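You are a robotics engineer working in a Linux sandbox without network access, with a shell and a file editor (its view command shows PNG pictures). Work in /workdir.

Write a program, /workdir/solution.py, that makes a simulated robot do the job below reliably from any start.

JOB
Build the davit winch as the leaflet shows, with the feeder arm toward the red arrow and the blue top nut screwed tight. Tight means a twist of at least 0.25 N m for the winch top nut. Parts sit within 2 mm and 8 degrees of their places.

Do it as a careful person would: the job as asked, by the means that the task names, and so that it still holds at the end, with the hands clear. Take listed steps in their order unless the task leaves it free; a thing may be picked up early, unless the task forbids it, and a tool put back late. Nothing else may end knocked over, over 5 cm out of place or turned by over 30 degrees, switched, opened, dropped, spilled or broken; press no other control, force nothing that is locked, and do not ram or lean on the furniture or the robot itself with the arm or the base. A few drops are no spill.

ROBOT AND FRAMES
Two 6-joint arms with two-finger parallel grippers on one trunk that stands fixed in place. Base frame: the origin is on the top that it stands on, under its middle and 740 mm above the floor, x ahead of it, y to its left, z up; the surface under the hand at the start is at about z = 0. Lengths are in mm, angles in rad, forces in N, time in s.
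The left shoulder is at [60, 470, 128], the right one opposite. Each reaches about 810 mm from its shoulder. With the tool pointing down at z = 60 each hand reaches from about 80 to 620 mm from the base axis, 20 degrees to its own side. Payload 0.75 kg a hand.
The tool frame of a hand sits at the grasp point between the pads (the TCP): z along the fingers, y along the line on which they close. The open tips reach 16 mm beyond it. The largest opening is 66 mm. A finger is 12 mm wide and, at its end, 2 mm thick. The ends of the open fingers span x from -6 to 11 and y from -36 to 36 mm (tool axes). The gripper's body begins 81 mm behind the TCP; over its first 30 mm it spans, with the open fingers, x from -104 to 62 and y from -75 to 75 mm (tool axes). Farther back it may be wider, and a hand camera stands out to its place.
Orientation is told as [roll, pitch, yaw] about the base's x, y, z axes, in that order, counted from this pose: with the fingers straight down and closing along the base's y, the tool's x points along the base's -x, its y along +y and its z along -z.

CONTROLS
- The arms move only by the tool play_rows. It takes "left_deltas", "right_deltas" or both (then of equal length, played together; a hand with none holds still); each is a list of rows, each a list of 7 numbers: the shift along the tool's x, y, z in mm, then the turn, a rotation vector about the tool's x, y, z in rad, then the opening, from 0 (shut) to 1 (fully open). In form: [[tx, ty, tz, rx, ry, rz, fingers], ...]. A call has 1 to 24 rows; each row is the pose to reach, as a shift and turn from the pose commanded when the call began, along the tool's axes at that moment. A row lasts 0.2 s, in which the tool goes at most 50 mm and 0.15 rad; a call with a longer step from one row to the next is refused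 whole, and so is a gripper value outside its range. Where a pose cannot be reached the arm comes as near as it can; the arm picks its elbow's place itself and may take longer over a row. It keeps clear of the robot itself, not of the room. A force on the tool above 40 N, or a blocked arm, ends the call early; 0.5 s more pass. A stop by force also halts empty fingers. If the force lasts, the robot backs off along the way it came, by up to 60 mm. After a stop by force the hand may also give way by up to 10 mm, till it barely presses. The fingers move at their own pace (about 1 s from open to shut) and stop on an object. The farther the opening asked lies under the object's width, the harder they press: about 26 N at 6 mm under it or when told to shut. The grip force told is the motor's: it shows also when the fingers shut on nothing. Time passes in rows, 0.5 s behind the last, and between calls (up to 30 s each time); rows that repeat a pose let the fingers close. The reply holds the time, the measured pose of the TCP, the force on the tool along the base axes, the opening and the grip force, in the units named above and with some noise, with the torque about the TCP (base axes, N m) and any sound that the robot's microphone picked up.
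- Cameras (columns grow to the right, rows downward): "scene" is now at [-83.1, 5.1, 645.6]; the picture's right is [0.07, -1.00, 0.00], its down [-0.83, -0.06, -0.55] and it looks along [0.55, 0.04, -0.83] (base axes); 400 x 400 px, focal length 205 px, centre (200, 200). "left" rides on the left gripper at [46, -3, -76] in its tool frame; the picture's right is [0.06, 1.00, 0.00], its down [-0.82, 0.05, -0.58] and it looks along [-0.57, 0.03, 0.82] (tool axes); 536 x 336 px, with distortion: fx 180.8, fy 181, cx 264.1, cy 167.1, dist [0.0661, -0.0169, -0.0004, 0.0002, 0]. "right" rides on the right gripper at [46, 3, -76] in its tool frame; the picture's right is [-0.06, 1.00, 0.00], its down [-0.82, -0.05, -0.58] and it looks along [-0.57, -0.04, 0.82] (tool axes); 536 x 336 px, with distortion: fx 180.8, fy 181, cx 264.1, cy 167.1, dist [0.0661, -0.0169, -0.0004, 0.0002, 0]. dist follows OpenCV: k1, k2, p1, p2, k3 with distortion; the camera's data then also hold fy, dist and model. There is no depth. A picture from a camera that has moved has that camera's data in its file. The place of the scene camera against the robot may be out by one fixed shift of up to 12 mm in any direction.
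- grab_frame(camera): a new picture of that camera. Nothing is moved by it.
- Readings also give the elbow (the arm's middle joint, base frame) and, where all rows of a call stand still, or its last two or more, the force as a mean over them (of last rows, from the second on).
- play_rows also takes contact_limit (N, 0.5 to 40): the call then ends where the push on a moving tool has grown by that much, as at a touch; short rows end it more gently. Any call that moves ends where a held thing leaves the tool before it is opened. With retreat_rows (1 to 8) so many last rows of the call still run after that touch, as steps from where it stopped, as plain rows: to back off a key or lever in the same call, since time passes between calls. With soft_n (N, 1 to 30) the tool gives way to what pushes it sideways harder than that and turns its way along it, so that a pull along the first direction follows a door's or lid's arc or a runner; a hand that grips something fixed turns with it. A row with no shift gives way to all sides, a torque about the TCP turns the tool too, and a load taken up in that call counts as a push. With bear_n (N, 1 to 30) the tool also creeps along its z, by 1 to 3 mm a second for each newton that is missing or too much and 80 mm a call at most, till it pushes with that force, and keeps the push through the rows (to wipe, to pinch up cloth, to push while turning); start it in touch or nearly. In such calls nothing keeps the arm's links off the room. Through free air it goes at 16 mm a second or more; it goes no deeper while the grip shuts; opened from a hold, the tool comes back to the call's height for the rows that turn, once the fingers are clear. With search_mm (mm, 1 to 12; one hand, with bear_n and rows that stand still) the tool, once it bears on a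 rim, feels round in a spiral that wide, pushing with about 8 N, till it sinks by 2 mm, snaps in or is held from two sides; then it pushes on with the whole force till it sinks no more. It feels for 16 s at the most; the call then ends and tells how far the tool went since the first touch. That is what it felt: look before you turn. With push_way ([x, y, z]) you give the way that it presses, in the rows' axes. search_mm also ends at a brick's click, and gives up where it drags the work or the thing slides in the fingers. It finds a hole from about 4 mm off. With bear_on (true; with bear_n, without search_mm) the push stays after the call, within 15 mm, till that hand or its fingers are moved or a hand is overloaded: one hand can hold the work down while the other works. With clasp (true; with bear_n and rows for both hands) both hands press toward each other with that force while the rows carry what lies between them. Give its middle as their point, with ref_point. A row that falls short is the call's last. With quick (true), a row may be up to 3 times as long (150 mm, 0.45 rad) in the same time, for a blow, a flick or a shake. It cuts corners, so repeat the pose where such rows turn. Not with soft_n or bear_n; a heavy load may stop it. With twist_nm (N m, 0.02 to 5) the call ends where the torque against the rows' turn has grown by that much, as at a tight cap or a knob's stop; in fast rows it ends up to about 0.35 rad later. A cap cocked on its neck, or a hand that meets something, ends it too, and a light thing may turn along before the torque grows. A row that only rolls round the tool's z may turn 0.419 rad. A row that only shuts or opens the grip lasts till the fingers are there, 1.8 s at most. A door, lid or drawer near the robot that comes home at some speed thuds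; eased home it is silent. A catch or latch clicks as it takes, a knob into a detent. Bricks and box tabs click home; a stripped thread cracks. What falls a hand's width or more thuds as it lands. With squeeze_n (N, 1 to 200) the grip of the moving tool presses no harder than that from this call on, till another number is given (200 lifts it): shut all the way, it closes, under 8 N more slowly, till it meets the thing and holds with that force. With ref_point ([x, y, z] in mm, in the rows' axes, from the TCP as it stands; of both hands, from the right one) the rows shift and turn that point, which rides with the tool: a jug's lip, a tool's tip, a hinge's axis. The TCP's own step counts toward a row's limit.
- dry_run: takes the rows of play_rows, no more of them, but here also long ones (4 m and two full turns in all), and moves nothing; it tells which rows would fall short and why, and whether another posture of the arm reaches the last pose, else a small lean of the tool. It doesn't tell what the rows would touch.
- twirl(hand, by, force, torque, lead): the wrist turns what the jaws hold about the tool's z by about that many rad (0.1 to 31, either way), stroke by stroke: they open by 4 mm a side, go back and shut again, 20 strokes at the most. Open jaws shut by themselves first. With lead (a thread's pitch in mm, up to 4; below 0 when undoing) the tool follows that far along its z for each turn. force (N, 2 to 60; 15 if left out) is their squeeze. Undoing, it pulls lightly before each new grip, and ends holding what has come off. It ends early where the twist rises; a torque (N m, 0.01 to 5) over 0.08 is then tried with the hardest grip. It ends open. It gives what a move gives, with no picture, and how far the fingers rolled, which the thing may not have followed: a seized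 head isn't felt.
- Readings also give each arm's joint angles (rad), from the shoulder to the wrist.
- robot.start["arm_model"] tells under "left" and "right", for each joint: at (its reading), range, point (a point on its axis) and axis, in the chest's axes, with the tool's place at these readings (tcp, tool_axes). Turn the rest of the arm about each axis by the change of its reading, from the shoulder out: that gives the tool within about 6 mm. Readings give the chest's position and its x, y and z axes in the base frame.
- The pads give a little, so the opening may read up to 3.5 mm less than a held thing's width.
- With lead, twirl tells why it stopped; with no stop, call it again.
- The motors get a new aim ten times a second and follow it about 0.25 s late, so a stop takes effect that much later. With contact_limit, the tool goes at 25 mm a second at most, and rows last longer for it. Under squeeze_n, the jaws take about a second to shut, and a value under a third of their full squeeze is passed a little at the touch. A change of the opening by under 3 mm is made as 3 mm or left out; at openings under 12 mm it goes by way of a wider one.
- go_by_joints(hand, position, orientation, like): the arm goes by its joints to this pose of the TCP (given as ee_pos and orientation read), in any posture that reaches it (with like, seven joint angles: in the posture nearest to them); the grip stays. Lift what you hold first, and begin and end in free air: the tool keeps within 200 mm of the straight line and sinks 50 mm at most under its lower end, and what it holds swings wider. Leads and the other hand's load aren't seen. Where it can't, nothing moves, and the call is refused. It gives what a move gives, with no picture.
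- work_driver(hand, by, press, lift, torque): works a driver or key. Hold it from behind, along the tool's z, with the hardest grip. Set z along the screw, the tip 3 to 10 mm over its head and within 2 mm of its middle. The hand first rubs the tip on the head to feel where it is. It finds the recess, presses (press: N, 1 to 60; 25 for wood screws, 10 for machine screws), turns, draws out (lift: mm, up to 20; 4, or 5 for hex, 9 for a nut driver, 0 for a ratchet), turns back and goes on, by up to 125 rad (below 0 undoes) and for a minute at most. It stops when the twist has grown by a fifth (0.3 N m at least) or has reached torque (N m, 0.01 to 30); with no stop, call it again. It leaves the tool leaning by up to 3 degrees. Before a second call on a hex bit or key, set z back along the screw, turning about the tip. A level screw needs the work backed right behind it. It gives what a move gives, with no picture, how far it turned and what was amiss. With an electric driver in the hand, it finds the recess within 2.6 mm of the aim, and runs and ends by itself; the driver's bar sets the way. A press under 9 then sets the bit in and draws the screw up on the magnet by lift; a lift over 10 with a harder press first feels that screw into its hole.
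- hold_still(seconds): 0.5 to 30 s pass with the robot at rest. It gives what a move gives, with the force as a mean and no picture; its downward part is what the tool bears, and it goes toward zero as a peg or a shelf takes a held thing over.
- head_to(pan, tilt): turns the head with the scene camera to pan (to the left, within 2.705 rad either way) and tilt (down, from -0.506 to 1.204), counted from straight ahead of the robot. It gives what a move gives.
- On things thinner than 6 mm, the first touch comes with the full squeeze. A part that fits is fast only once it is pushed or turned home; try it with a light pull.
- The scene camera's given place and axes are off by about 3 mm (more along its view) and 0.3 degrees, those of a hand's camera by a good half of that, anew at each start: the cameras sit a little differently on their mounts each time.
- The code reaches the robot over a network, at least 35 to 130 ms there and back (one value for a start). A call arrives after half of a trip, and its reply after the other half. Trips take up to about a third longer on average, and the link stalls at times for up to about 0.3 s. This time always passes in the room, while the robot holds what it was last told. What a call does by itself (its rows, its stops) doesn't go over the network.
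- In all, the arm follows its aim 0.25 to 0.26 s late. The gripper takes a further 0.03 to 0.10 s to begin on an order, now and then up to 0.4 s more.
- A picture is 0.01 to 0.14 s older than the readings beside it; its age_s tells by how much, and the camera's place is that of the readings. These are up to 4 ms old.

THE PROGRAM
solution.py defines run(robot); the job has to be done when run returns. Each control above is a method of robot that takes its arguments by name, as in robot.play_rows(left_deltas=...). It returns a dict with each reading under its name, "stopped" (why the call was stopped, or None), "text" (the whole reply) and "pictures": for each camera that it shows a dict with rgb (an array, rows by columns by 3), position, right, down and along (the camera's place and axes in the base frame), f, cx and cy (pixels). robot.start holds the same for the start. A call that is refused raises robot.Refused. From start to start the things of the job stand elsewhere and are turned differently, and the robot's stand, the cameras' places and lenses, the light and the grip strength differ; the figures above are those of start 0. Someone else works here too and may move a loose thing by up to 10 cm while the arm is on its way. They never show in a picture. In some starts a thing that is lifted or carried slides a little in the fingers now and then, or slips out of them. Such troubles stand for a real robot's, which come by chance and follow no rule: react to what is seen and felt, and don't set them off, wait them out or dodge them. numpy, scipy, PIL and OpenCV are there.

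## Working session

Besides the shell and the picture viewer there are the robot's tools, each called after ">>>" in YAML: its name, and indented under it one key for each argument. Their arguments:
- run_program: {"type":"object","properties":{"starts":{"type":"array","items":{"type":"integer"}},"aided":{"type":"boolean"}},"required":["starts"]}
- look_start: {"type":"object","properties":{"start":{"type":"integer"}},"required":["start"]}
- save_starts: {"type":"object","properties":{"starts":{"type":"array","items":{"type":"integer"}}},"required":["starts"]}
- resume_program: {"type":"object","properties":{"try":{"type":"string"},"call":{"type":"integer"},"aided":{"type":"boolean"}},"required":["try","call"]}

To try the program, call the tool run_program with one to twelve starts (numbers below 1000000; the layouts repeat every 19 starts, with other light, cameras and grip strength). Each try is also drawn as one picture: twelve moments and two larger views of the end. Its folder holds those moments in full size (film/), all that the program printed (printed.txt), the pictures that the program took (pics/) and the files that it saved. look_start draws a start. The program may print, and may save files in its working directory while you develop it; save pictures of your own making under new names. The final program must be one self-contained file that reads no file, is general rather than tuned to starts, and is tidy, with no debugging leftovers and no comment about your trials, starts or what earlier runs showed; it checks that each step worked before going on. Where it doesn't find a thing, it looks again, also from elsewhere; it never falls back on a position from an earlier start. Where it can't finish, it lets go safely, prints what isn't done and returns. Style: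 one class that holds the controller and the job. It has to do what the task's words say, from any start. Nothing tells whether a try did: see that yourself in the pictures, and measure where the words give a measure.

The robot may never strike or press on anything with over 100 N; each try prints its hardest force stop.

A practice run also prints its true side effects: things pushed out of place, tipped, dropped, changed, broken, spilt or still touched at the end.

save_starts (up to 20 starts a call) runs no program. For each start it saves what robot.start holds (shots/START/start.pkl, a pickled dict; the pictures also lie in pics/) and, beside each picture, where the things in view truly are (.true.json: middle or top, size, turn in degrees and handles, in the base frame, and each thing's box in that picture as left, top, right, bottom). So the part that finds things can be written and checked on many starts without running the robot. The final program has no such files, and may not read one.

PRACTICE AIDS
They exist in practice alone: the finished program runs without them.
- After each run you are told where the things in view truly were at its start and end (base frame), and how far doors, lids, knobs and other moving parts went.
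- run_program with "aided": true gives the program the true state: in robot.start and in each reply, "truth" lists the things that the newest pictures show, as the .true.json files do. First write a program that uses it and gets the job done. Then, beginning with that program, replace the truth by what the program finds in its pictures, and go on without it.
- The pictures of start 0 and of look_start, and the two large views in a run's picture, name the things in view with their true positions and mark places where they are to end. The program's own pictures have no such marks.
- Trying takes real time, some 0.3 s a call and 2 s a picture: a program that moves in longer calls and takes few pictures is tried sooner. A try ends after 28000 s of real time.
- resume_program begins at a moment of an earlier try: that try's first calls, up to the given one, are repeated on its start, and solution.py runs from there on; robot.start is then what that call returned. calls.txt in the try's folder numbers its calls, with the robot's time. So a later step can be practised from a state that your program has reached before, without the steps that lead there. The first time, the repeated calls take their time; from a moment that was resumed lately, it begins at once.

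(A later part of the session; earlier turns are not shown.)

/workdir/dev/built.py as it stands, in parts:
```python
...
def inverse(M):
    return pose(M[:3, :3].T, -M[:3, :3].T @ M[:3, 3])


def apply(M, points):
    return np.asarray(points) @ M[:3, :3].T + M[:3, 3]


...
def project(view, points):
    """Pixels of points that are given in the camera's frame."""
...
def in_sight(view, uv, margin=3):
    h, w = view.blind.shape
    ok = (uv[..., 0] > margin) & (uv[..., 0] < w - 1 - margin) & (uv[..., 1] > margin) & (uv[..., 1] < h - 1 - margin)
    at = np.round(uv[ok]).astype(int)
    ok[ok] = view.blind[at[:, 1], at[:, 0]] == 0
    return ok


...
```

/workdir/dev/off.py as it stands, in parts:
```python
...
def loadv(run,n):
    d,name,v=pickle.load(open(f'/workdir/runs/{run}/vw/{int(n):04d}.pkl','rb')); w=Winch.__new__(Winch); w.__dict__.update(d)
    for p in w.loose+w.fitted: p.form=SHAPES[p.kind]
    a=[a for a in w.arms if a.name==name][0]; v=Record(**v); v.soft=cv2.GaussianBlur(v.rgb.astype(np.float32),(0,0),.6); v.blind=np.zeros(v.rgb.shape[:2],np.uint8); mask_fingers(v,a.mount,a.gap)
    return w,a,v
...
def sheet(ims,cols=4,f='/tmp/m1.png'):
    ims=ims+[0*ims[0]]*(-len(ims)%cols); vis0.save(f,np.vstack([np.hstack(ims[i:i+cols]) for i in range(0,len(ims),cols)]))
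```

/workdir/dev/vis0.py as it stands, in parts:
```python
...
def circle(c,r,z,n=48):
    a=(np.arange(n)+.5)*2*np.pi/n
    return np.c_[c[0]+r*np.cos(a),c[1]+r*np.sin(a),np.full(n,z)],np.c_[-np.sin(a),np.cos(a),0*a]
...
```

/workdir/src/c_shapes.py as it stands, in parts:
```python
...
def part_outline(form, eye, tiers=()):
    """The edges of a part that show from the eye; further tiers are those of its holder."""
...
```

>>> run_program:
  starts: [21,23,24,26,27,28,30,34,38,44]

```text
start 21: the program ran to its end; ended at 946 s after 752 calls; force stops 0; side effects: none; picture: runs/021_start21/film.png
truly, at the start (base frame, mm): gear axle middle [339.0, -120.0, 25.0], turned 45.0 degrees; large winch gear middle [297.0, -163.0, 14.0], turned 45.0 degrees; gear axle middle [297.0, -78.0, 25.0], turned 45.0 degrees; large winch gear middle [255.0, -120.0, 14.0], turned 45.0 degrees; thrust ring middle [233.0, -28.0, 13.0], turned 45.0 degrees; roller bearing middle [177.0, -85.0, 17.0], turned 45.0 degrees; bearing spacer middle [124.0, -138.0, 14.0], turned 45.0 degrees; roller bearing middle [124.0, -32.0, 17.0], turned 45.0 degrees; winch drum middle [453.0, 240.0, 49.0], turned 45.0 degrees; black tailing jaw middle [544.0, 106.0, 16.0], turned 45.0 degrees; grey tailing jaw middle [619.0, 180.0, 16.0], turned 45.0 degrees; line feeder arm middle [590.0, 300.0, 30.0], turned 45.0 degrees; winch spindle middle [182.0, 30.0, 58.0], turned 45.0 degrees; winch top nut middle [679.0, 240.0, 16.0], turned 45.0 degrees; winch leaflet middle [151.0, 248.0, 133.0], turned 42.0 degrees; winch pedestal middle [357.0, 74.0, 85.0], turned 45.0 degrees
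truly, at the end (base frame, mm): winch drum middle [357.0, 73.0, 78.0], turned 21.0 degrees; black tailing jaw middle [357.0, 74.0, 125.0], turned 20.0 degrees; grey tailing jaw middle [357.0, 75.0, 138.0], turned 30.0 degrees; line feeder arm middle [367.0, 84.0, 137.0], turned 43.0 degrees; winch spindle middle [357.0, 75.0, 125.0], turned 61.0 degrees; winch top nut middle [357.0, 74.0, 160.0], turned 31.0 degrees; winch leaflet middle [151.0, 248.0, 133.0], turned 42.0 degrees
small gear: the part is not where it was
The winch is built and its top nut is tight.
752 945.8 END wall 5224

start 23: the program ran to its end; ended at 1079 s after 816 calls; force stops 0; side effects: none; picture: runs/021_start23/film.png
truly, at the start (base frame, mm): gear axle middle [339.0, -120.0, 25.0], turned 45.0 degrees; large winch gear middle [297.0, -163.0, 14.0], turned 45.0 degrees; small winch gear middle [251.0, -209.0, 14.0], turned 45.0 degrees; gear axle middle [297.0, -78.0, 25.0], turned 45.0 degrees; large winch gear middle [255.0, -120.0, 14.0], turned 45.0 degrees; thrust ring middle [233.0, -28.0, 13.0], turned 45.0 degrees; roller bearing middle [177.0, -85.0, 17.0], turned 45.0 degrees; bearing spacer middle [124.0, -138.0, 14.0], turned 45.0 degrees; roller bearing middle [124.0, -32.0, 17.0], turned 45.0 degrees; winch drum middle [453.0, 240.0, 49.0], turned 45.0 degrees; black tailing jaw middle [544.0, 106.0, 16.0], turned 45.0 degrees; grey tailing jaw middle [619.0, 180.0, 16.0], turned 45.0 degrees; line feeder arm middle [590.0, 300.0, 30.0], turned 45.0 degrees; winch spindle middle [182.0, 30.0, 58.0], turned 45.0 degrees; winch top nut middle [679.0, 240.0, 16.0], turned 45.0 degrees; winch leaflet middle [195.0, 279.0, 133.0], turned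 39.0 degrees
truly, at the end (base frame, mm): winch drum middle [357.0, 75.0, 78.0], turned 21.0 degrees; black tailing jaw middle [358.0, 74.0, 125.0], turned 20.0 degrees; grey tailing jaw middle [357.0, 74.0, 138.0], turned 10.0 degrees; line feeder arm middle [367.0, 84.0, 137.0], turned 44.0 degrees; winch spindle middle [357.0, 75.0, 125.0], turned 62.0 degrees; winch top nut middle [357.0, 74.0, 160.0], turned -84.0 degrees; winch leaflet middle [195.0, 279.0, 133.0], turned 39.0 degrees
bearing: it is not where it was
bearing: it is not where it was
bearing: it is not where it was
bearing: it is not where it was
bearing: it is not where it was
The winch is built and its top nut is tight.
816 1078.6 END wall 5683

start 24: the program ran to its end; ended at 1048 s after 793 calls; force stops 0; side effects: none; picture: runs/021_start24/film.png
truly, at the start (base frame, mm): gear axle middle [339.0, -120.0, 25.0], turned 45.0 degrees; large winch gear middle [297.0, -163.0, 14.0], turned 45.0 degrees; gear axle middle [297.0, -78.0, 25.0], turned 45.0 degrees; large winch gear middle [255.0, -120.0, 14.0], turned 45.0 degrees; thrust ring middle [233.0, -28.0, 13.0], turned 45.0 degrees; roller bearing middle [177.0, -85.0, 17.0], turned 45.0 degrees; bearing spacer middle [124.0, -138.0, 14.0], turned 45.0 degrees; roller bearing middle [124.0, -32.0, 17.0], turned 45.0 degrees; winch drum middle [453.0, 240.0, 49.0], turned 45.0 degrees; black tailing jaw middle [544.0, 106.0, 16.0], turned 45.0 degrees; grey tailing jaw middle [619.0, 180.0, 16.0], turned 45.0 degrees; line feeder arm middle [590.0, 300.0, 30.0], turned 45.0 degrees; winch spindle middle [182.0, 30.0, 58.0], turned 45.0 degrees; winch top nut middle [679.0, 240.0, 16.0], turned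 45.0 degrees; winch leaflet middle [166.0, 273.0, 133.0], turned 42.0 degrees; winch pedestal middle [357.0, 74.0, 85.0], turned 45.0 degrees
truly, at the end (base frame, mm): winch drum middle [356.0, 74.0, 78.0], turned 20.0 degrees; black tailing jaw middle [357.0, 74.0, 125.0], turned 30.0 degrees; grey tailing jaw middle [357.0, 74.0, 138.0], turned 10.0 degrees; line feeder arm middle [367.0, 84.0, 137.0], turned 45.0 degrees; winch spindle middle [357.0, 74.0, 125.0], turned 69.0 degrees; winch top nut middle [357.0, 74.0, 160.0], turned -31.0 degrees; winch leaflet middle [166.0, 273.0, 133.0], turned 42.0 degrees
truly, parts that move: blue mailer left front ear turns from 90 (shut) to 0 (open) degrees: -0 at the start, -0 to -0 on the way, -0 at the end; blue mailer front wall turns from 90 (shut) to 0 (open) degrees: 0 at the start, 0 to 0 on the way, 0 at the end
large gear: the arm was stopped on its way
thrust ring: it is not where it was
drum: the arm was stopped on its way
The winch is built and its top nut is tight.
793 1048.1 END wall 6016

start 26: the program ran to its end; ended at 1015 s after 734 calls; force stops 0; side effects: none; picture: runs/021_start26/film.png
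truly, at the start (base frame, mm): gear axle middle [339.0, -120.0, 25.0], turned 45.0 degrees; large winch gear middle [297.0, -163.0, 14.0], turned 45.0 degrees; small winch gear middle [251.0, -209.0, 14.0], turned 45.0 degrees; gear axle middle [297.0, -78.0, 25.0], turned 45.0 degrees; large winch gear middle [255.0, -120.0, 14.0], turned 45.0 degrees; small winch gear middle [209.0, -166.0, 14.0], turned 45.0 degrees; thrust ring middle [233.0, -28.0, 13.0], turned 45.0 degrees; roller bearing middle [177.0, -85.0, 17.0], turned 45.0 degrees; bearing spacer middle [124.0, -138.0, 14.0], turned 45.0 degrees; roller bearing middle [124.0, -32.0, 17.0], turned 45.0 degrees; winch drum middle [453.0, 240.0, 49.0], turned 45.0 degrees; black tailing jaw middle [544.0, 106.0, 16.0], turned 45.0 degrees; grey tailing jaw middle [619.0, 180.0, 16.0], turned 45.0 degrees; line feeder arm middle [590.0, 300.0, 30.0], turned 45.0 degrees; winch spindle middle [182.0, 30.0, 58.0], turned 45.0 degrees; winch top nut middle [679.0, 240.0, 16.0], turned 45.0 degrees
truly, at the end (base frame, mm): winch drum middle [357.0, 74.0, 78.0], turned 20.0 degrees; black tailing jaw middle [357.0, 74.0, 125.0], turned 19.0 degrees; grey tailing jaw middle [357.0, 74.0, 138.0], turned 9.0 degrees; line feeder arm middle [366.0, 84.0, 137.0], turned 45.0 degrees; winch spindle middle [357.0, 75.0, 125.0], turned 61.0 degrees; winch top nut middle [357.0, 74.0, 160.0], turned -41.0 degrees; winch leaflet middle [164.0, 252.0, 133.0], turned 44.0 degrees
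pawl: the part is not where it was
The winch is built and its top nut is tight.
734 1014.6 END wall 6127

start 27: the program ran to its end; ended at 1006 s after 762 calls; force stops 0; side effects: none; picture: runs/021_start27/film.png
truly, at the start (base frame, mm): gear axle middle [339.0, -120.0, 25.0], turned 45.0 degrees; large winch gear middle [297.0, -163.0, 14.0], turned 45.0 degrees; small winch gear middle [251.0, -209.0, 14.0], turned 45.0 degrees; gear axle middle [297.0, -78.0, 25.0], turned 45.0 degrees; large winch gear middle [255.0, -120.0, 14.0], turned 45.0 degrees; small winch gear middle [209.0, -166.0, 14.0], turned 45.0 degrees; thrust ring middle [233.0, -28.0, 13.0], turned 45.0 degrees; roller bearing middle [177.0, -85.0, 17.0], turned 45.0 degrees; bearing spacer middle [124.0, -138.0, 14.0], turned 45.0 degrees; roller bearing middle [124.0, -32.0, 17.0], turned 45.0 degrees; winch drum middle [453.0, 240.0, 49.0], turned 45.0 degrees; black tailing jaw middle [544.0, 106.0, 16.0], turned 45.0 degrees; grey tailing jaw middle [619.0, 180.0, 16.0], turned 45.0 degrees; line feeder arm middle [590.0, 300.0, 30.0], turned 45.0 degrees; winch spindle middle [182.0, 30.0, 58.0], turned 45.0 degrees; winch top nut middle [679.0, 240.0, 16.0], turned 45.0 degrees
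truly, at the end (base frame, mm): winch drum middle [358.0, 74.0, 78.0], turned 26.0 degrees; black tailing jaw middle [357.0, 74.0, 125.0], turned 19.0 degrees; grey tailing jaw middle [357.0, 74.0, 138.0], turned 8.0 degrees; line feeder arm middle [367.0, 84.0, 137.0], turned 42.0 degrees; winch spindle middle [357.0, 74.0, 125.0], turned 61.0 degrees; winch top nut middle [357.0, 74.0, 160.0], turned -33.0 degrees; winch leaflet middle [156.0, 245.0, 133.0], turned 44.0 degrees
small gear: it is not where it was
The winch is built and its top nut is tight.
762 1006.4 END wall 6347

start 28: the program ran to its end; ended at 1002 s after 747 calls; force stops 0; side effects: none; picture: runs/021_start28/film.png
truly, at the start (base frame, mm): gear axle middle [339.0, -120.0, 25.0], turned 45.0 degrees; large winch gear middle [297.0, -163.0, 14.0], turned 45.0 degrees; small winch gear middle [251.0, -209.0, 14.0], turned 45.0 degrees; gear axle middle [297.0, -78.0, 25.0], turned 45.0 degrees; large winch gear middle [255.0, -120.0, 14.0], turned 45.0 degrees; small winch gear middle [209.0, -166.0, 14.0], turned 45.0 degrees; thrust ring middle [233.0, -28.0, 13.0], turned 45.0 degrees; roller bearing middle [177.0, -85.0, 17.0], turned 45.0 degrees; bearing spacer middle [124.0, -138.0, 14.0], turned 45.0 degrees; roller bearing middle [124.0, -32.0, 17.0], turned 45.0 degrees; winch drum middle [453.0, 240.0, 49.0], turned 45.0 degrees; black tailing jaw middle [544.0, 106.0, 16.0], turned 45.0 degrees; grey tailing jaw middle [619.0, 180.0, 16.0], turned 45.0 degrees; line feeder arm middle [590.0, 300.0, 30.0], turned 45.0 degrees; winch spindle middle [182.0, 30.0, 58.0], turned 45.0 degrees; winch top nut middle [679.0, 240.0, 16.0], turned 45.0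 degrees
truly, at the end (base frame, mm): winch drum middle [357.0, 75.0, 78.0], turned 24.0 degrees; black tailing jaw middle [357.0, 74.0, 125.0], turned 30.0 degrees; grey tailing jaw middle [357.0, 74.0, 138.0], turned 0.0 degrees; line feeder arm middle [367.0, 84.0, 137.0], turned 44.0 degrees; winch spindle middle [357.0, 75.0, 125.0], turned 61.0 degrees; winch top nut middle [357.0, 74.0, 160.0], turned -44.0 degrees; winch leaflet middle [160.0, 233.0, 133.0], turned 46.0 degrees
The winch is built and its top nut is tight.
747 1002.0 END wall 5901

start 30: the program ran to its end; ended at 1035 s after 772 calls; force stops 0; side effects: none; picture: runs/021_start30/film.png
truly, at the start (base frame, mm): gear axle middle [339.0, -120.0, 25.0], turned 45.0 degrees; large winch gear middle [297.0, -163.0, 14.0], turned 45.0 degrees; small winch gear middle [251.0, -209.0, 14.0], turned 45.0 degrees; gear axle middle [297.0, -78.0, 25.0], turned 45.0 degrees; large winch gear middle [255.0, -120.0, 14.0], turned 45.0 degrees; thrust ring middle [233.0, -28.0, 13.0], turned 45.0 degrees; roller bearing middle [177.0, -85.0, 17.0], turned 45.0 degrees; bearing spacer middle [124.0, -138.0, 14.0], turned 45.0 degrees; roller bearing middle [124.0, -32.0, 17.0], turned 45.0 degrees; winch drum middle [453.0, 240.0, 49.0], turned 45.0 degrees; black tailing jaw middle [544.0, 106.0, 16.0], turned 45.0 degrees; grey tailing jaw middle [619.0, 180.0, 16.0], turned 45.0 degrees; line feeder arm middle [590.0, 300.0, 30.0], turned 45.0 degrees; winch spindle middle [182.0, 30.0, 58.0], turned 45.0 degrees; winch top nut middle [679.0, 240.0, 16.0], turned 45.0 degrees; winch leaflet middle [146.0, 251.0, 133.0], turned 48.0 degrees
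truly, at the end (base frame, mm): winch drum middle [358.0, 74.0, 78.0], turned 20.0 degrees; black tailing jaw middle [357.0, 74.0, 125.0], turned 39.0 degrees; grey tailing jaw middle [357.0, 74.0, 138.0], turned 29.0 degrees; line feeder arm middle [367.0, 84.0, 137.0], turned 44.0 degrees; winch spindle middle [357.0, 74.0, 125.0], turned 61.0 degrees; winch top nut middle [357.0, 74.0, 160.0], turned -94.0 degrees; winch leaflet middle [146.0, 251.0, 133.0], turned 48.0 degrees
large gear: it is not where it was
The winch is built and its top nut is tight.
772 1034.8 END wall 6179

start 34: the simulator could not run this start; take another

start 38: the program ran to its end; ended at 140 s after 73 calls; force stops 0; side effects: none; picture: runs/021_start38/film.png
truly, at the start (base frame, mm): gear axle middle [339.0, -120.0, 25.0], turned 45.0 degrees; large winch gear middle [297.0, -163.0, 14.0], turned 45.0 degrees; small winch gear middle [251.0, -209.0, 14.0], turned 45.0 degrees; gear axle middle [297.0, -78.0, 25.0], turned 45.0 degrees; large winch gear middle [255.0, -120.0, 14.0], turned 45.0 degrees; thrust ring middle [233.0, -28.0, 13.0], turned 45.0 degrees; roller bearing middle [177.0, -85.0, 17.0], turned 45.0 degrees; bearing spacer middle [124.0, -138.0, 14.0], turned 45.0 degrees; roller bearing middle [124.0, -32.0, 17.0], turned 45.0 degrees; winch drum middle [453.0, 240.0, 49.0], turned 45.0 degrees; black tailing jaw middle [544.0, 106.0, 16.0], turned 45.0 degrees; grey tailing jaw middle [619.0, 180.0, 16.0], turned 45.0 degrees; line feeder arm middle [590.0, 300.0, 30.0], turned 45.0 degrees; winch spindle middle [182.0, 30.0, 58.0], turned 45.0 degrees; winch top nut middle [679.0, 240.0, 16.0], turned 45.0 degrees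; winch leaflet middle [197.0, 266.0, 133.0], turned 43.0 degrees
truly, at the end (base frame, mm): large winch gear middle [297.0, -163.0, 14.0], turned 45.0 degrees; large winch gear middle [255.0, -120.0, 14.0], turned 45.0 degrees; thrust ring middle [233.0, -28.0, 13.0], turned 45.0 degrees; roller bearing middle [177.0, -85.0, 17.0], turned 45.0 degrees; bearing spacer middle [124.0, -138.0, 14.0], turned 45.0 degrees; roller bearing middle [124.0, -32.0, 17.0], turned 45.0 degrees; winch drum middle [453.0, 240.0, 49.0], turned 45.0 degrees; black tailing jaw middle [544.0, 106.0, 16.0], turned 45.0 degrees; grey tailing jaw middle [619.0, 180.0, 16.0], turned 45.0 degrees; line feeder arm middle [590.0, 300.0, 30.0], turned 45.0 degrees; winch spindle middle [182.0, 30.0, 58.0], turned 45.0 degrees; winch top nut middle [679.0, 240.0, 16.0], turned 45.0 degrees; winch leaflet middle [197.0, 266.0, 133.0], turned 43.0 degrees
pawl: the part is not where it was
Stopped (no hold is found). Not done: fit the pawl, fit the axle, fit the axle, fit the large gear, fit the large gear, fit the small gear, fit the small gear, fit the thrust ring, fit the bearing, fit the spacer, fit the bearing, fit the drum, fit the black jaw, fit the grey jaw, fit the feeder arm, fit the spindle, fit the top nut, tighten the top nut.
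73 140.2 END wall 421

start 44: the program ran to its end; ended at 1106 s after 795 calls; force stops 0; side effects: none; picture: runs/021_start44/film.png
truly, at the start (base frame, mm): gear axle middle [339.0, -120.0, 25.0], turned 45.0 degrees; large winch gear middle [297.0, -163.0, 14.0], turned 45.0 degrees; small winch gear middle [251.0, -209.0, 14.0], turned 45.0 degrees; gear axle middle [297.0, -78.0, 25.0], turned 45.0 degrees; large winch gear middle [255.0, -120.0, 14.0], turned 45.0 degrees; small winch gear middle [209.0, -166.0, 14.0], turned 45.0 degrees; thrust ring middle [233.0, -28.0, 13.0], turned 45.0 degrees; roller bearing middle [177.0, -85.0, 17.0], turned 45.0 degrees; bearing spacer middle [124.0, -138.0, 14.0], turned 45.0 degrees; roller bearing middle [124.0, -32.0, 17.0], turned 45.0 degrees; winch drum middle [453.0, 240.0, 49.0], turned 45.0 degrees; black tailing jaw middle [544.0, 106.0, 16.0], turned 45.0 degrees; grey tailing jaw middle [619.0, 180.0, 16.0], turned 45.0 degrees; line feeder arm middle [590.0, 300.0, 30.0], turned 45.0 degrees; winch spindle middle [182.0, 30.0, 58.0], turned 45.0 degrees; winch top nut middle [679.0, 240.0, 16.0], turned 45.0 degrees
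truly, at the end (base frame, mm): winch drum middle [358.0, 75.0, 78.0], turned 19.0 degrees; black tailing jaw middle [357.0, 74.0, 125.0], turned 27.0 degrees; grey tailing jaw middle [357.0, 74.0, 138.0], turned 8.0 degrees; line feeder arm middle [367.0, 84.0, 137.0], turned 41.0 degrees; winch spindle middle [357.0, 74.0, 125.0], turned 61.0 degrees; winch top nut middle [357.0, 75.0, 160.0], turned -84.0 degrees; winch leaflet middle [153.0, 252.0, 133.0], turned 47.0 degrees
truly, parts that move: blue mailer front wall turns from 90 (shut) to 0 (open) degrees: 0 at the start, 0 to 0 on the way, 0 at the end
spacer: it is not where it was
top nut: the fingers do not get to it
The winch is built and its top nut is tight.
795 1106.1 END wall 7044
```

```bash
cd /workdir; cat runs/021_start38/log.txt | cut -c1-200 | tail -75; grep -E "SETBACK|UNSEEN|RETRY|TIGHT|PRESS|SOUND|REFUSED|TRACE|RECOVERED" runs/021_*/log.txt | cut -c1-170
```

```text
  26   63    travel left [537. 247. 163.] miss [ 0.1 -0.2 -1.2]
  27   63    left ped none 1.00
  28   69    travel left [388. 253. 163.] miss [-0.2 -0.3 -1.3]
  29   69    left ped 0.80/137 odd 1.1 d [-1.1  0.2 -1.2]
  29   69    found spacer [ 120.3 -142.4] 0.0 1.81
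  29   69    found thrust ring [229.6 -31.7] -0.0 1.68
  29   69    found top nut [674.9 240.2] 14.4 1.66
  29   69    found pawl [ 164.  -213.1] 43.1 1.75
  29   69    found bearing [119.6 -36.4] -0.0 1.57
  29   69    found bearing [173.5 -88.8] -0.0 1.57
  29   69    found pawl [ 206.9 -255.5] 46.8 1.63
  29   69    found small gear [ 249.2 -213. ] 12.1 1.57
  29   69    found axle [293.9 -81.1] -0.0 1.59
  29   69    found grey jaw [616.  178.9] 0.0 1.33
  29   69    found black jaw [541.5 103.5] -0.0 1.33
  29   69    found spindle [177.4  27.1] -0.0 1.50
  29   69    found axle [ 337.5 -123.4] -0.0 1.55
  29   69    found small gear [ 206.1 -170.4] 12.5 1.45
  29   69    found feeder arm [575.5 288.5] 48.3 1.29
  29   69    found large gear [ 251.7 -123.9] 0.4 1.33
  29   69    found drum [447.8 239.6] -0.0 1.20
  29   69    found large gear [ 294.9 -166.3] 0.4 1.29
  29   69 SNAP 00
  29   69 PLAN pawl right cost 4.9 link 212 tilt 36.0 yaw 29.6 32.0 from [ 164. -213.] to [327.  98.  36.] 0.7s
  30   76    travel left [390. 480. 300.] miss [-0.  -0.  -1.4]
  31   80    travel right [ 158. -218.   85.] miss [ 0.7 -1.3  0.4]
  32   80    part 0.86/60 odd 0.5 at [ 166.8 -212. ] 44.9 moved [2.8 1.1] arm [-0.  -0.  -0.1] | ped none 0.00
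  33   82    straight z 53.4 miss [ 0.1 -0.6 -1.3] [-0.6  0.1 -0.1] F [-0.9, 0.8, 5.5]
  33   82    nudge z 42.4 miss [ 0.1 -0.7 -1.3] [-0.6  0.1 -0.1]
  34   82 SETBACK pawl the part is not where it was
  34   82 SNAP r0034
  35   83    straight z 81.8 miss [-1.  -0.1 -0.3] [ 0.1  0.4 -0. ] F [0.0, 1.2, -6.4]
  38   89    travel right [ 111. -223.  164.] miss [-0.  -0.4 -1.1]
  39   89    right ped none 1.00
  40   94    travel right [  96. -213.  164.] miss [ 0.3 -0.4 -0.6]
  41   94    right ped none 0.00
  42   98    travel right [ 168. -136.  164.] miss [-0.6  0.3 -0.7]
  43   98    right ped none 1.00
  44  102    travel right [241. -61. 164.] miss [-0.9  0.1 -1.5]
  45  102    right ped 0.94/101 odd 0.9 d [ 0.5 -0.4 -0. ]
  46  107    travel right [ 318. -134.  164.] miss [ 0.9 -1.1 -0.1]
  47  107    right ped 0.89/125 odd 1.1 d [ 0.3 -0.4 -0.6]
  47  107    found pawl [ 208.5 -254.3] 45.9 1.68
  47  107    found small gear [ 206.1 -170.9] 12.6 1.42
  47  107    found pawl [424.2  40.9] 33.6 1.25
  47  107 RECOVERED False
  47  107 PLAN pawl right cost 5.7 link 257 tilt 36.0 yaw 32.4 32.0 from [ 209. -254.] to [327.  98.  36.] 0.4s
  48  112    travel right [ 202. -259.   85.] miss [0.1 0.5 1.6]
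  49  112    part 0.81/57 odd 0.6 at [ 209.1 -254.4] 45.8 moved [ 0.6 -0.1] arm [-0.1 -0.1 -0.2] | ped none 0.00
  50  113    straight z 53.4 miss [-0.4  0.2  1. ] [0.1 0.1 0.3] F [-0.6, 2.1, 4.8]
  50  113    nudge z 42.4 miss [-0.5  0.2  1. ] [0.1 0.1 0.3]
  51  113    part 0.91/64 odd 1.1 at [ 209.2 -254.7] 45.2 moved [ 0.1 -0.2] arm [-0.4 -0.  -0.2] | ped none 0.00
  52  115    nudge z 28.9 miss [-3.3 -0.3 -0.8] [-0.1  0.7  0.5]
  53  115    part 0.90/63 odd 1.0 at [ 209.3 -254.6] 45.0 moved [0.1 0.1] arm [-0.2 -0.2 -0.4] | ped none 0.00
  54  116    nudge z 24.9 miss [-2.7 -0.3 -1.2] [-0.4  0.5  0.5]
  55  116    part 0.81/57 odd 0.8 at [ 209.4 -254.6] 45.3 moved [0.1 0. ] arm [0.1 0.3 0.1] | ped none 0.00
  56  118    gap 0 -> 8.4 33.2
  57  120    straight z 49.8 miss [-0.3  0.9  0.1] [-0.  -0.  -0.1] F [1.4, -0.2, -7.0]
  58  120    watch ['0.78/25', '0.84/27', '1.00/33'] dgrip [0. 0. 0.] [0. 0. 0.] off [-333.1 -160.3  -11.8] [ 0.2 -0.  -0.3] | ped none 0.00
  59  124    travel right [320.  92.  94.] miss [ 1.1 -1.4 -1.8]
  60  124    watch ['0.69/22', '0.81/26'] dgrip [0. 0. 0.] [0. 0. 0.] off [ 0.5 -1.5 30.1] [-0.  -0.  -0.2] | ped 0.83/126 odd 1.5 d [-0.2  0.7 -0.1]
  62  126    watch ['0.75/24', '0.91/29'] dgrip [0. 0. 0.] [0. 0. 0.] off [ 0.2 -0.3 16.5] [0.2 0.2 0.1] | ped 0.84/119 odd 1.3 d [-0.2  0.2 -0.1]
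  62  126    lower 53.2 -> 52.5 [ 0.2 -0.3] [0.2 0.2 0.1] F [1. 1. 3.]
  64  128    watch ['0.75/24', '0.81/26'] dgrip [0. 0. 0.] [0. 0. 0.] off [-1.  -0.2  9.8] [0.1 0.6 0.3] | ped 0.82/106 odd 0.5 d [ 0.  -0.1 -0. ]
  64  128    lower 48.7 -> 45.8 [-1.  -0.2] [0.1 0.6 0.3] F [-1. -3.  3.]
  66  129    watch ['0.67/12'] dgrip [0. 0. 0.] [0. 0. 0.] off [ 1.7 -0.5  4.1] [ 0.1  0.3 -0.1] | ped 0.79/94 odd 0.7 d [-0.1  0.1  0.1]
  66  129    lower 38.2 -> 40.1 [ 1.7 -0.5] [ 0.1  0.3 -0.1] F [-0. -1.  4.]
  68  131    watch ['0.80/12'] dgrip [0. 0. 0.] [0. 0. 0.] off [ 1.7 -0.6  0.1] [ 0.1 -0.   0.3] | ped 0.74/88 odd 1.7 d [-0.1  0.2 -0.3]
  68  131    lower 34.0 -> 36.1 [ 1.7 -0.6] [ 0.1 -0.   0.3] F [2. 7. 7.]
  70  133    gap 15.9 -> 16.4 0.1
  71  135    straight z 86.6 miss [-0.2 -0.3 -0.8] [ 0.2 -0.1  0.1] F [1.8, 2.2, -6.9]
  72  135 SEEN pawl 0.85/41 [-0.1  0.2  0.9] ped 0.83/116 odd 0.5 d [ 0.2 -0.   0.2]
  72  135 SNAP 01
  73  140    travel right [ 390. -480.  300.] miss [0.2 0.6 0.7]
  73  140 END wall 421
runs/021_start21/log.txt: 233  342 SETBACK small gear the part is not where it was
runs/021_start21/log.txt: 238  348 RECOVERED False
runs/021_start21/log.txt: 748  938 TIGHT True [0.48] gap 37.8
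runs/021_start23/log.txt: 360  513 SETBACK bearing it is not where it was
runs/021_start23/log.txt: 369  526 RECOVERED False
runs/021_start23/log.txt: 372  539 SETBACK bearing it is not where it was
runs/021_start23/log.txt: 382  556 RECOVERED False
runs/021_start23/log.txt: 384  564 SETBACK bearing it is not where it was
runs/021_start23/log.txt: 394  581 RECOVERED False
runs/021_start23/log.txt: 396  590 SETBACK bearing it is not where it was
runs/021_start23/log.txt: 406  607 RECOVERED False
runs/021_start23/log.txt: 408  616 SETBACK bearing it is not where it was
runs/021_start23/log.txt: 414  626 RECOVERED False
runs/021_start23/log.txt: 718  944 UNSEEN spindle 0.29/9 [ 0.2  0.3 -2.1] ped none 1.00
runs/021_start23/log.txt: 812 1071 TIGHT True [0.54] gap 37.9
runs/021_start24/log.txt: 197  310 SETBACK large gear the arm was stopped on its way
runs/021_start24/log.txt: 204  321 RECOVERED False
runs/021_start24/log.txt: 310  464 SETBACK thrust ring it is not where it was
runs/021_start24/log.txt: 315  473 RECOVERED False
runs/021_start24/log.txt: 487  704 SETBACK drum the arm was stopped on its way
runs/021_start24/log.txt: 493  710 RECOVERED False
runs/021_start24/log.txt: 684  901 UNSEEN spindle 0.42/13 [-0.4  0.  -2. ] ped none 1.00
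runs/021_start24/log.txt: 789 1041 TIGHT True [0.42 0.52] gap 37.6
runs/021_start26/log.txt:  66  138 SETBACK pawl the part is not where it was
runs/021_start26/log.txt:  71  145 RECOVERED False
runs/021_start26/log.txt: 401  586 UNSEEN spacer 0.37/19 [0.1 0.  0.1] ped 0.79/92 odd 1.2 d [-0.4  0.4  0. ]
runs/021_start26/log.txt: 730 1007 TIGHT True [0.42] gap 38.1
runs/021_start27/log.txt: 268  414 SETBACK small gear it is not where it was
runs/021_start27/log.txt: 277  429 RECOVERED False
runs/021_start27/log.txt: 651  857 UNSEEN spindle 0.42/13 [-0.1 -0.  -0.4] ped none 1.00
runs/021_start27/log.txt: 758  999 TIGHT True [0.08 0.2  0.23 0.33 0.34 0.39 0.47] gap 37.8
runs/021_start28/log.txt: 648  866 UNSEEN spindle 0.52/16 [ 0.1  0.  -0. ] ped none 1.00
runs/021_start28/log.txt: 743  994 TIGHT True [0.5] gap 37.7
runs/021_start30/log.txt: 179  296 SETBACK large gear it is not where it was
runs/021_start30/log.txt: 190  313 RECOVERED False
runs/021_start30/log.txt: 668  874 UNSEEN spindle 0.48/15 [-0.2 -0.   0.1] ped none 1.00
runs/021_start30/log.txt: 670  876 UNSEEN spindle 0.52/16 [-0.2  0.2 -1.9] ped 1.00/30 odd 0.7 d [0.3 0.3 0.2]
runs/021_start30/log.txt: 768 1027 TIGHT True [0.42] gap 37.8
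runs/021_start38/log.txt:  34   82 SETBACK pawl the part is not where it was
runs/021_start38/log.txt:  47  107 RECOVERED False
runs/021_start44/log.txt: 398  592 SETBACK spacer it is not where it was
runs/021_start44/log.txt: 403  601 RECOVERED False
runs/021_start44/log.txt: 650  898 UNSEEN spindle 0.55/17 [-0.  -0.1 -0.4] ped none 1.00
runs/021_start44/log.txt: 682  934 SETBACK top nut the fingers do not get to it
runs/021_start44/log.txt: 687  941 RECOVERED False
runs/021_start44/log.txt: 791 1098 TIGHT True [0.29 0.37 0.32 0.25 0.15 0.36 0.45] gap 37.7
```

View /workdir/runs/021_start38/film.png

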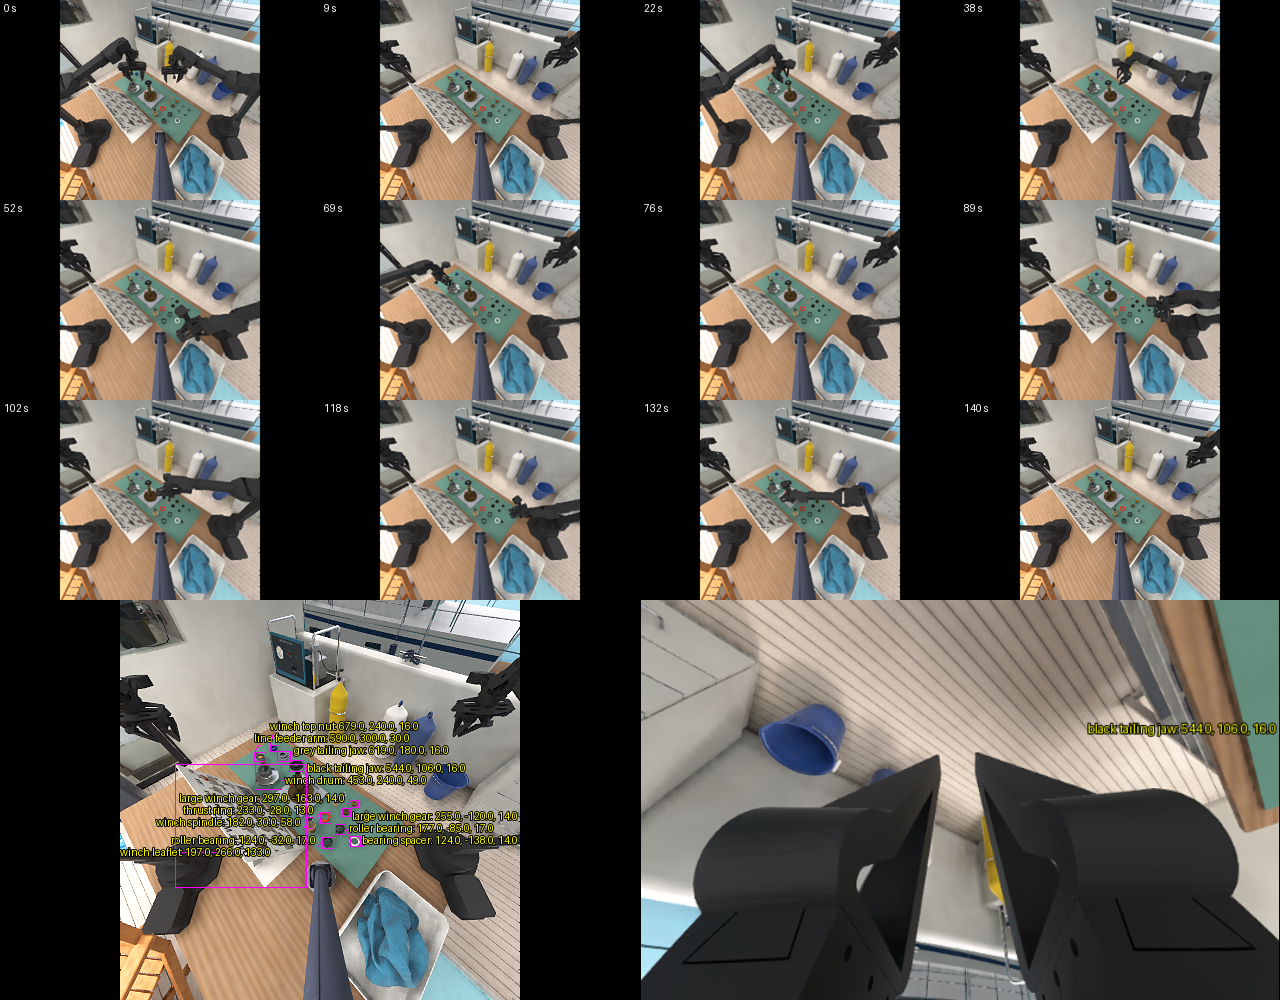

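```bash
cd /workdir/dev; cat > z13.py <<'E'
from off import *
# whole pictures with all loose parts' outlines as known at a later view
run=sys.argv[1]; ims=[]
for n in sys.argv[2:]:
    w,a,v=loadv(run,n); it=[(inverse(v.camera)@p.place,lambda e,p=p:part_outline(p.form,e)) for p in w.loose if p is not a.held]
    im=cv2.resize(v.rgb,None,fx=1.5,fy=1.5,interpolation=cv2.INTER_CUBIC); im=(255*(im/255.)**.7).astype(np.uint8)
    for M,out in it:
        e=out(inverse(M)[:3,3]); Q=apply(M,e[:,:3]); uv=project(v,Q); ok=(Q[:,2]>15)&in_sight(v,uv)
        for u in uv[ok][::2]: cv2.circle(im,tuple(np.round(u*1.5).astype(int).tolist()),1,(0,255,255),-1)
    im=np.ascontiguousarray(im[::-1,::-1]); cv2.putText(im,'%s %s'%(run,n),(5,20),0,.6,(255,255,0),2); ims.append(im)
sheet(ims,2)
E
python3 z13.py 021_start38 32 34 39 41 43 47
```

```text
(no output)
```

View /tmp/m1.png

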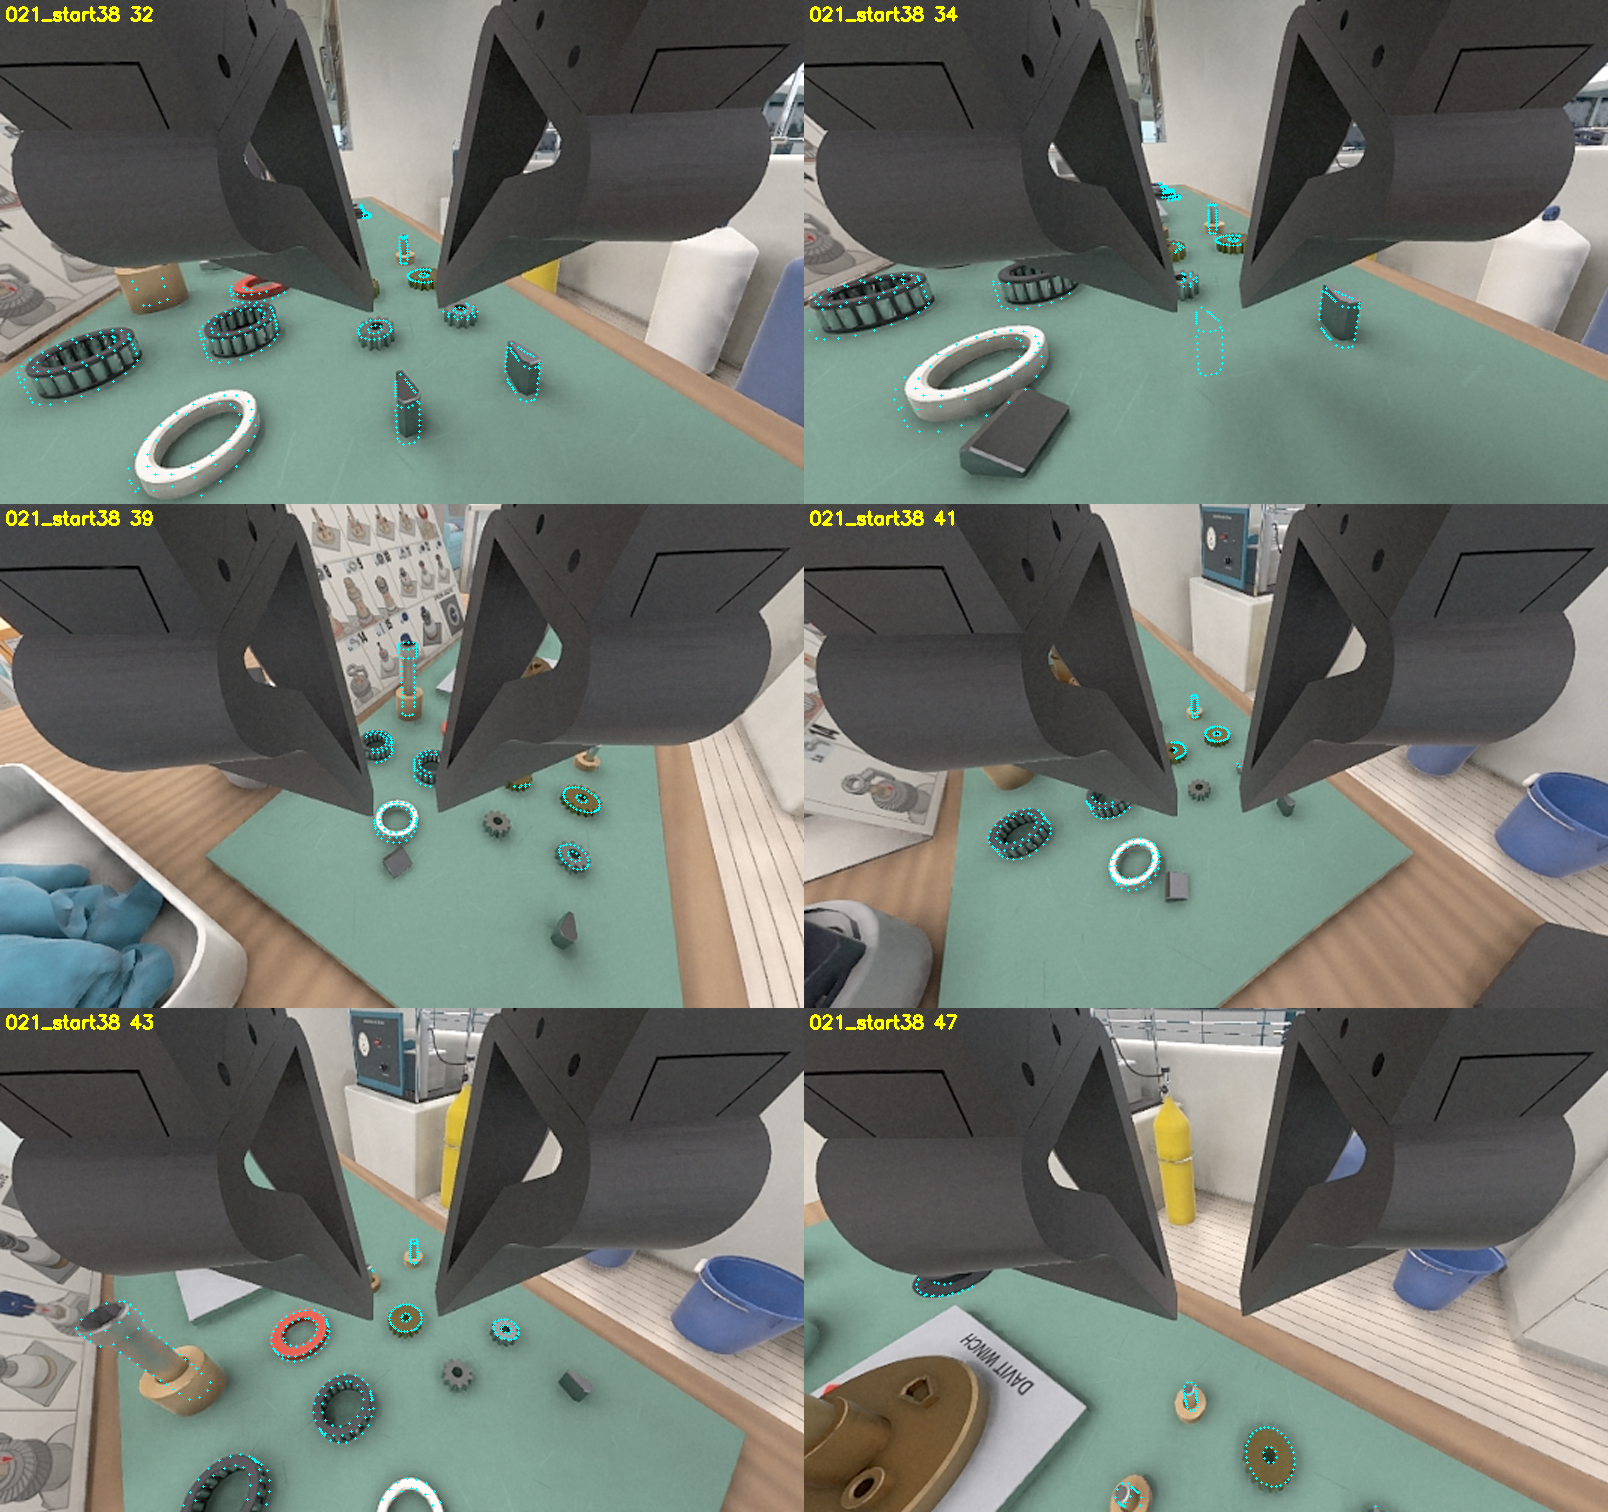

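```bash
cd /workdir; for f in runs/0{14,19,20,21}_*/log.txt; do grep -H "SETBACK" $f | cut -c6-120; done; echo; sed -n '/^ 358 /,/^ 418 /p' runs/021_start23/log.txt | cut -c1-170 | grep -v "travel\|SNAP" | head -70
```

```text
019_start1/log.txt: 222  404 SETBACK large gear it is not where it was
019_start1/log.txt: 704  982 SETBACK top nut the fingers do not get to it
019_start14/log.txt: 439  641 SETBACK drum no free way
019_start2/log.txt: 451  702 SETBACK drum it is not where it was
019_start2/log.txt: 548  805 SETBACK grey jaw it slipped out of the fingers
019_start3/log.txt: 468  672 SETBACK drum it is not where it was
019_start3/log.txt: 608  818 SETBACK feeder arm the fingers do not get to it
019_start6/log.txt:  38  112 SETBACK pawl the part is not where it was
019_start6/log.txt:  54  135 SETBACK pawl no free way
019_start6/log.txt:  75  158 SETBACK pawl no free way
019_start6/log.txt:  98  181 SETBACK pawl no free way
019_start6/log.txt: 119  204 SETBACK pawl no free way
019_start6/log.txt: 140  226 SETBACK pawl no free way
019_start6/log.txt: 161  248 SETBACK pawl no free way
020_start13/log.txt:  82  176 SETBACK pawl the part is not where it was
020_start16/log.txt: 289  430 SETBACK small gear the part is not where it was
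020_start20/log.txt: 292  417 SETBACK thrust ring it is not where it was
020_start20/log.txt: 545  716 SETBACK grey jaw it slipped out of the fingers
020_start7/log.txt: 325  496 SETBACK bearing the part is not where it was
020_start9/log.txt:  97  197 SETBACK pawl out of reach
021_start21/log.txt: 233  342 SETBACK small gear the part is not where it was
021_start23/log.txt: 360  513 SETBACK bearing it is not where it was
021_start23/log.txt: 372  539 SETBACK bearing it is not where it was
021_start23/log.txt: 384  564 SETBACK bearing it is not where it was
021_start23/log.txt: 396  590 SETBACK bearing it is not where it was
021_start23/log.txt: 408  616 SETBACK bearing it is not where it was
021_start24/log.txt: 197  310 SETBACK large gear the arm was stopped on its way
021_start24/log.txt: 310  464 SETBACK thrust ring it is not where it was
021_start24/log.txt: 487  704 SETBACK drum the arm was stopped on its way
021_start26/log.txt:  66  138 SETBACK pawl the part is not where it was
021_start27/log.txt: 268  414 SETBACK small gear it is not where it was
021_start30/log.txt: 179  296 SETBACK large gear it is not where it was
021_start38/log.txt:  34   82 SETBACK pawl the part is not where it was
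021_start44/log.txt: 398  592 SETBACK spacer it is not where it was
021_start44/log.txt: 682  934 SETBACK top nut the fingers do not get to it

 358  506 SEEN thrust ring 0.79/64 [-0.2  0.1  0.5] ped 0.81/113 odd 0.9 d [-0.1 -0.1 -0.3]
 358  506 PLAN bearing left cost 1.9 link 32 tilt 20.0 yaw -80.0 -54.5 from [177. -73.] to [356.  87.  76.] 3.7s
 360  513 SETBACK bearing it is not where it was
 361  515    straight z 111.1 miss [-1.5  1.3 -1.1] [ 0.1  0.1 -0.2] F [-0.5, -2.8, -6.8]
 365  519    left ped 0.92/58 odd 0.7 d [-0.3  0.2  0. ]
 367  523    left ped none 0.00
 369  526    left ped none 0.00
 369  526    found bearing [142.    9.2] 0.0 1.47
 369  526 RECOVERED False
 369  526 PLAN bearing left cost 4.5 link 38 tilt 0.0 yaw 40.0 -54.5 from [142.   9.] to [356.  87.  76.] 5.3s
 372  539 SETBACK bearing it is not where it was
 373  540    straight z 109.1 miss [ 0.2 -0.1  0.2] [-0.   0.1 -0. ] F [-0.3, -1.6, -5.5]
 378  549    left ped none 0.00
 380  553    left ped none 1.00
 382  556    left ped 0.93/118 odd 0.9 d [ 0.1  0.3 -0. ]
 382  556    found spindle [181.9  40.8] -0.0 1.45
 382  556    found bearing [124.1 -21. ] -0.0 1.32
 382  556    found bearing [142.2   7.6] -0.0 1.17
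 382  556 RECOVERED False
 382  556 PLAN bearing left cost 4.5 link 38 tilt 0.0 yaw 40.0 -54.5 from [142.   8.] to [356.  87.  76.] 3.6s
 384  564 SETBACK bearing it is not where it was
 385  566    straight z 109.0 miss [-0.2 -0.9  0.2] [ 0.1  0.2 -0. ] F [0.3, -1.2, -5.8]
 390  575    left ped none 0.00
 392  579    left ped none 1.00
 394  581    left ped 0.87/109 odd 1.0 d [-0.   0.3  0. ]
 394  581    found spindle [181.5  41.2] 0.0 1.46
 394  581    found bearing [124.1 -20.5] -0.0 1.23
 394  581    found bearing [141.7   7.7] -0.0 1.19
 394  581 RECOVERED False
 394  581 PLAN bearing left cost 4.5 link 38 tilt 0.0 yaw 40.0 -54.5 from [142.   8.] to [356.  87.  76.] 3.3s
 396  590 SETBACK bearing it is not where it was
 397  592    straight z 109.6 miss [-0.7  1.   1.6] [ 0.  -0.1 -0. ] F [0.3, -2.3, -5.5]
 402  600    left ped none 0.00
 404  605    left ped none 1.00
 406  607    left ped 0.89/115 odd 0.8 d [ 0.1  0.3 -0. ]
 406  607    found spindle [181.6  41. ] -0.0 1.45
 406  607    found bearing [124.  -20.8] -0.0 1.30
 406  607    found bearing [141.7   7.8] -0.0 1.27
 406  607 RECOVERED False
 406  607 PLAN bearing left cost 4.5 link 38 tilt 0.0 yaw 40.0 -54.5 from [142.   8.] to [356.  87.  76.] 3.4s
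 408  616 SETBACK bearing it is not where it was
 409  617    straight z 109.6 miss [-0.5 -0.1  0.7] [-0.   0.2 -0.1] F [0.3, -1.2, -4.9]
 414  626    left ped none 0.00
 414  626    found spindle [181.4  41.1] 0.0 1.50
 414  626    found bearing [125.4 -20.5] -0.0 1.24
 414  626    found bearing [169.8  -9.4] -0.0 1.18
 414  626 RECOVERED False
 414  626 PLAN bearing left cost 2.1 link 24 tilt 10.0 yaw 30.0 -54.5 from [170.  -9.] to [356.  87.  76.] 4.1s
 417  638    part 0.70/75 odd 1.2 at [169.1 -10.1] -0.0 moved [-0.7 -0.7] arm [-0.1 -0.1  0.2] | ped 0.81/111 odd 0.6 d [ 0.  -0.   0.1]
 418  640    straight z 49.3 miss [-0.2 -0.6 -0.5] [0.  0.1 0.2] F [0.2, -1.7, 3.9]
```

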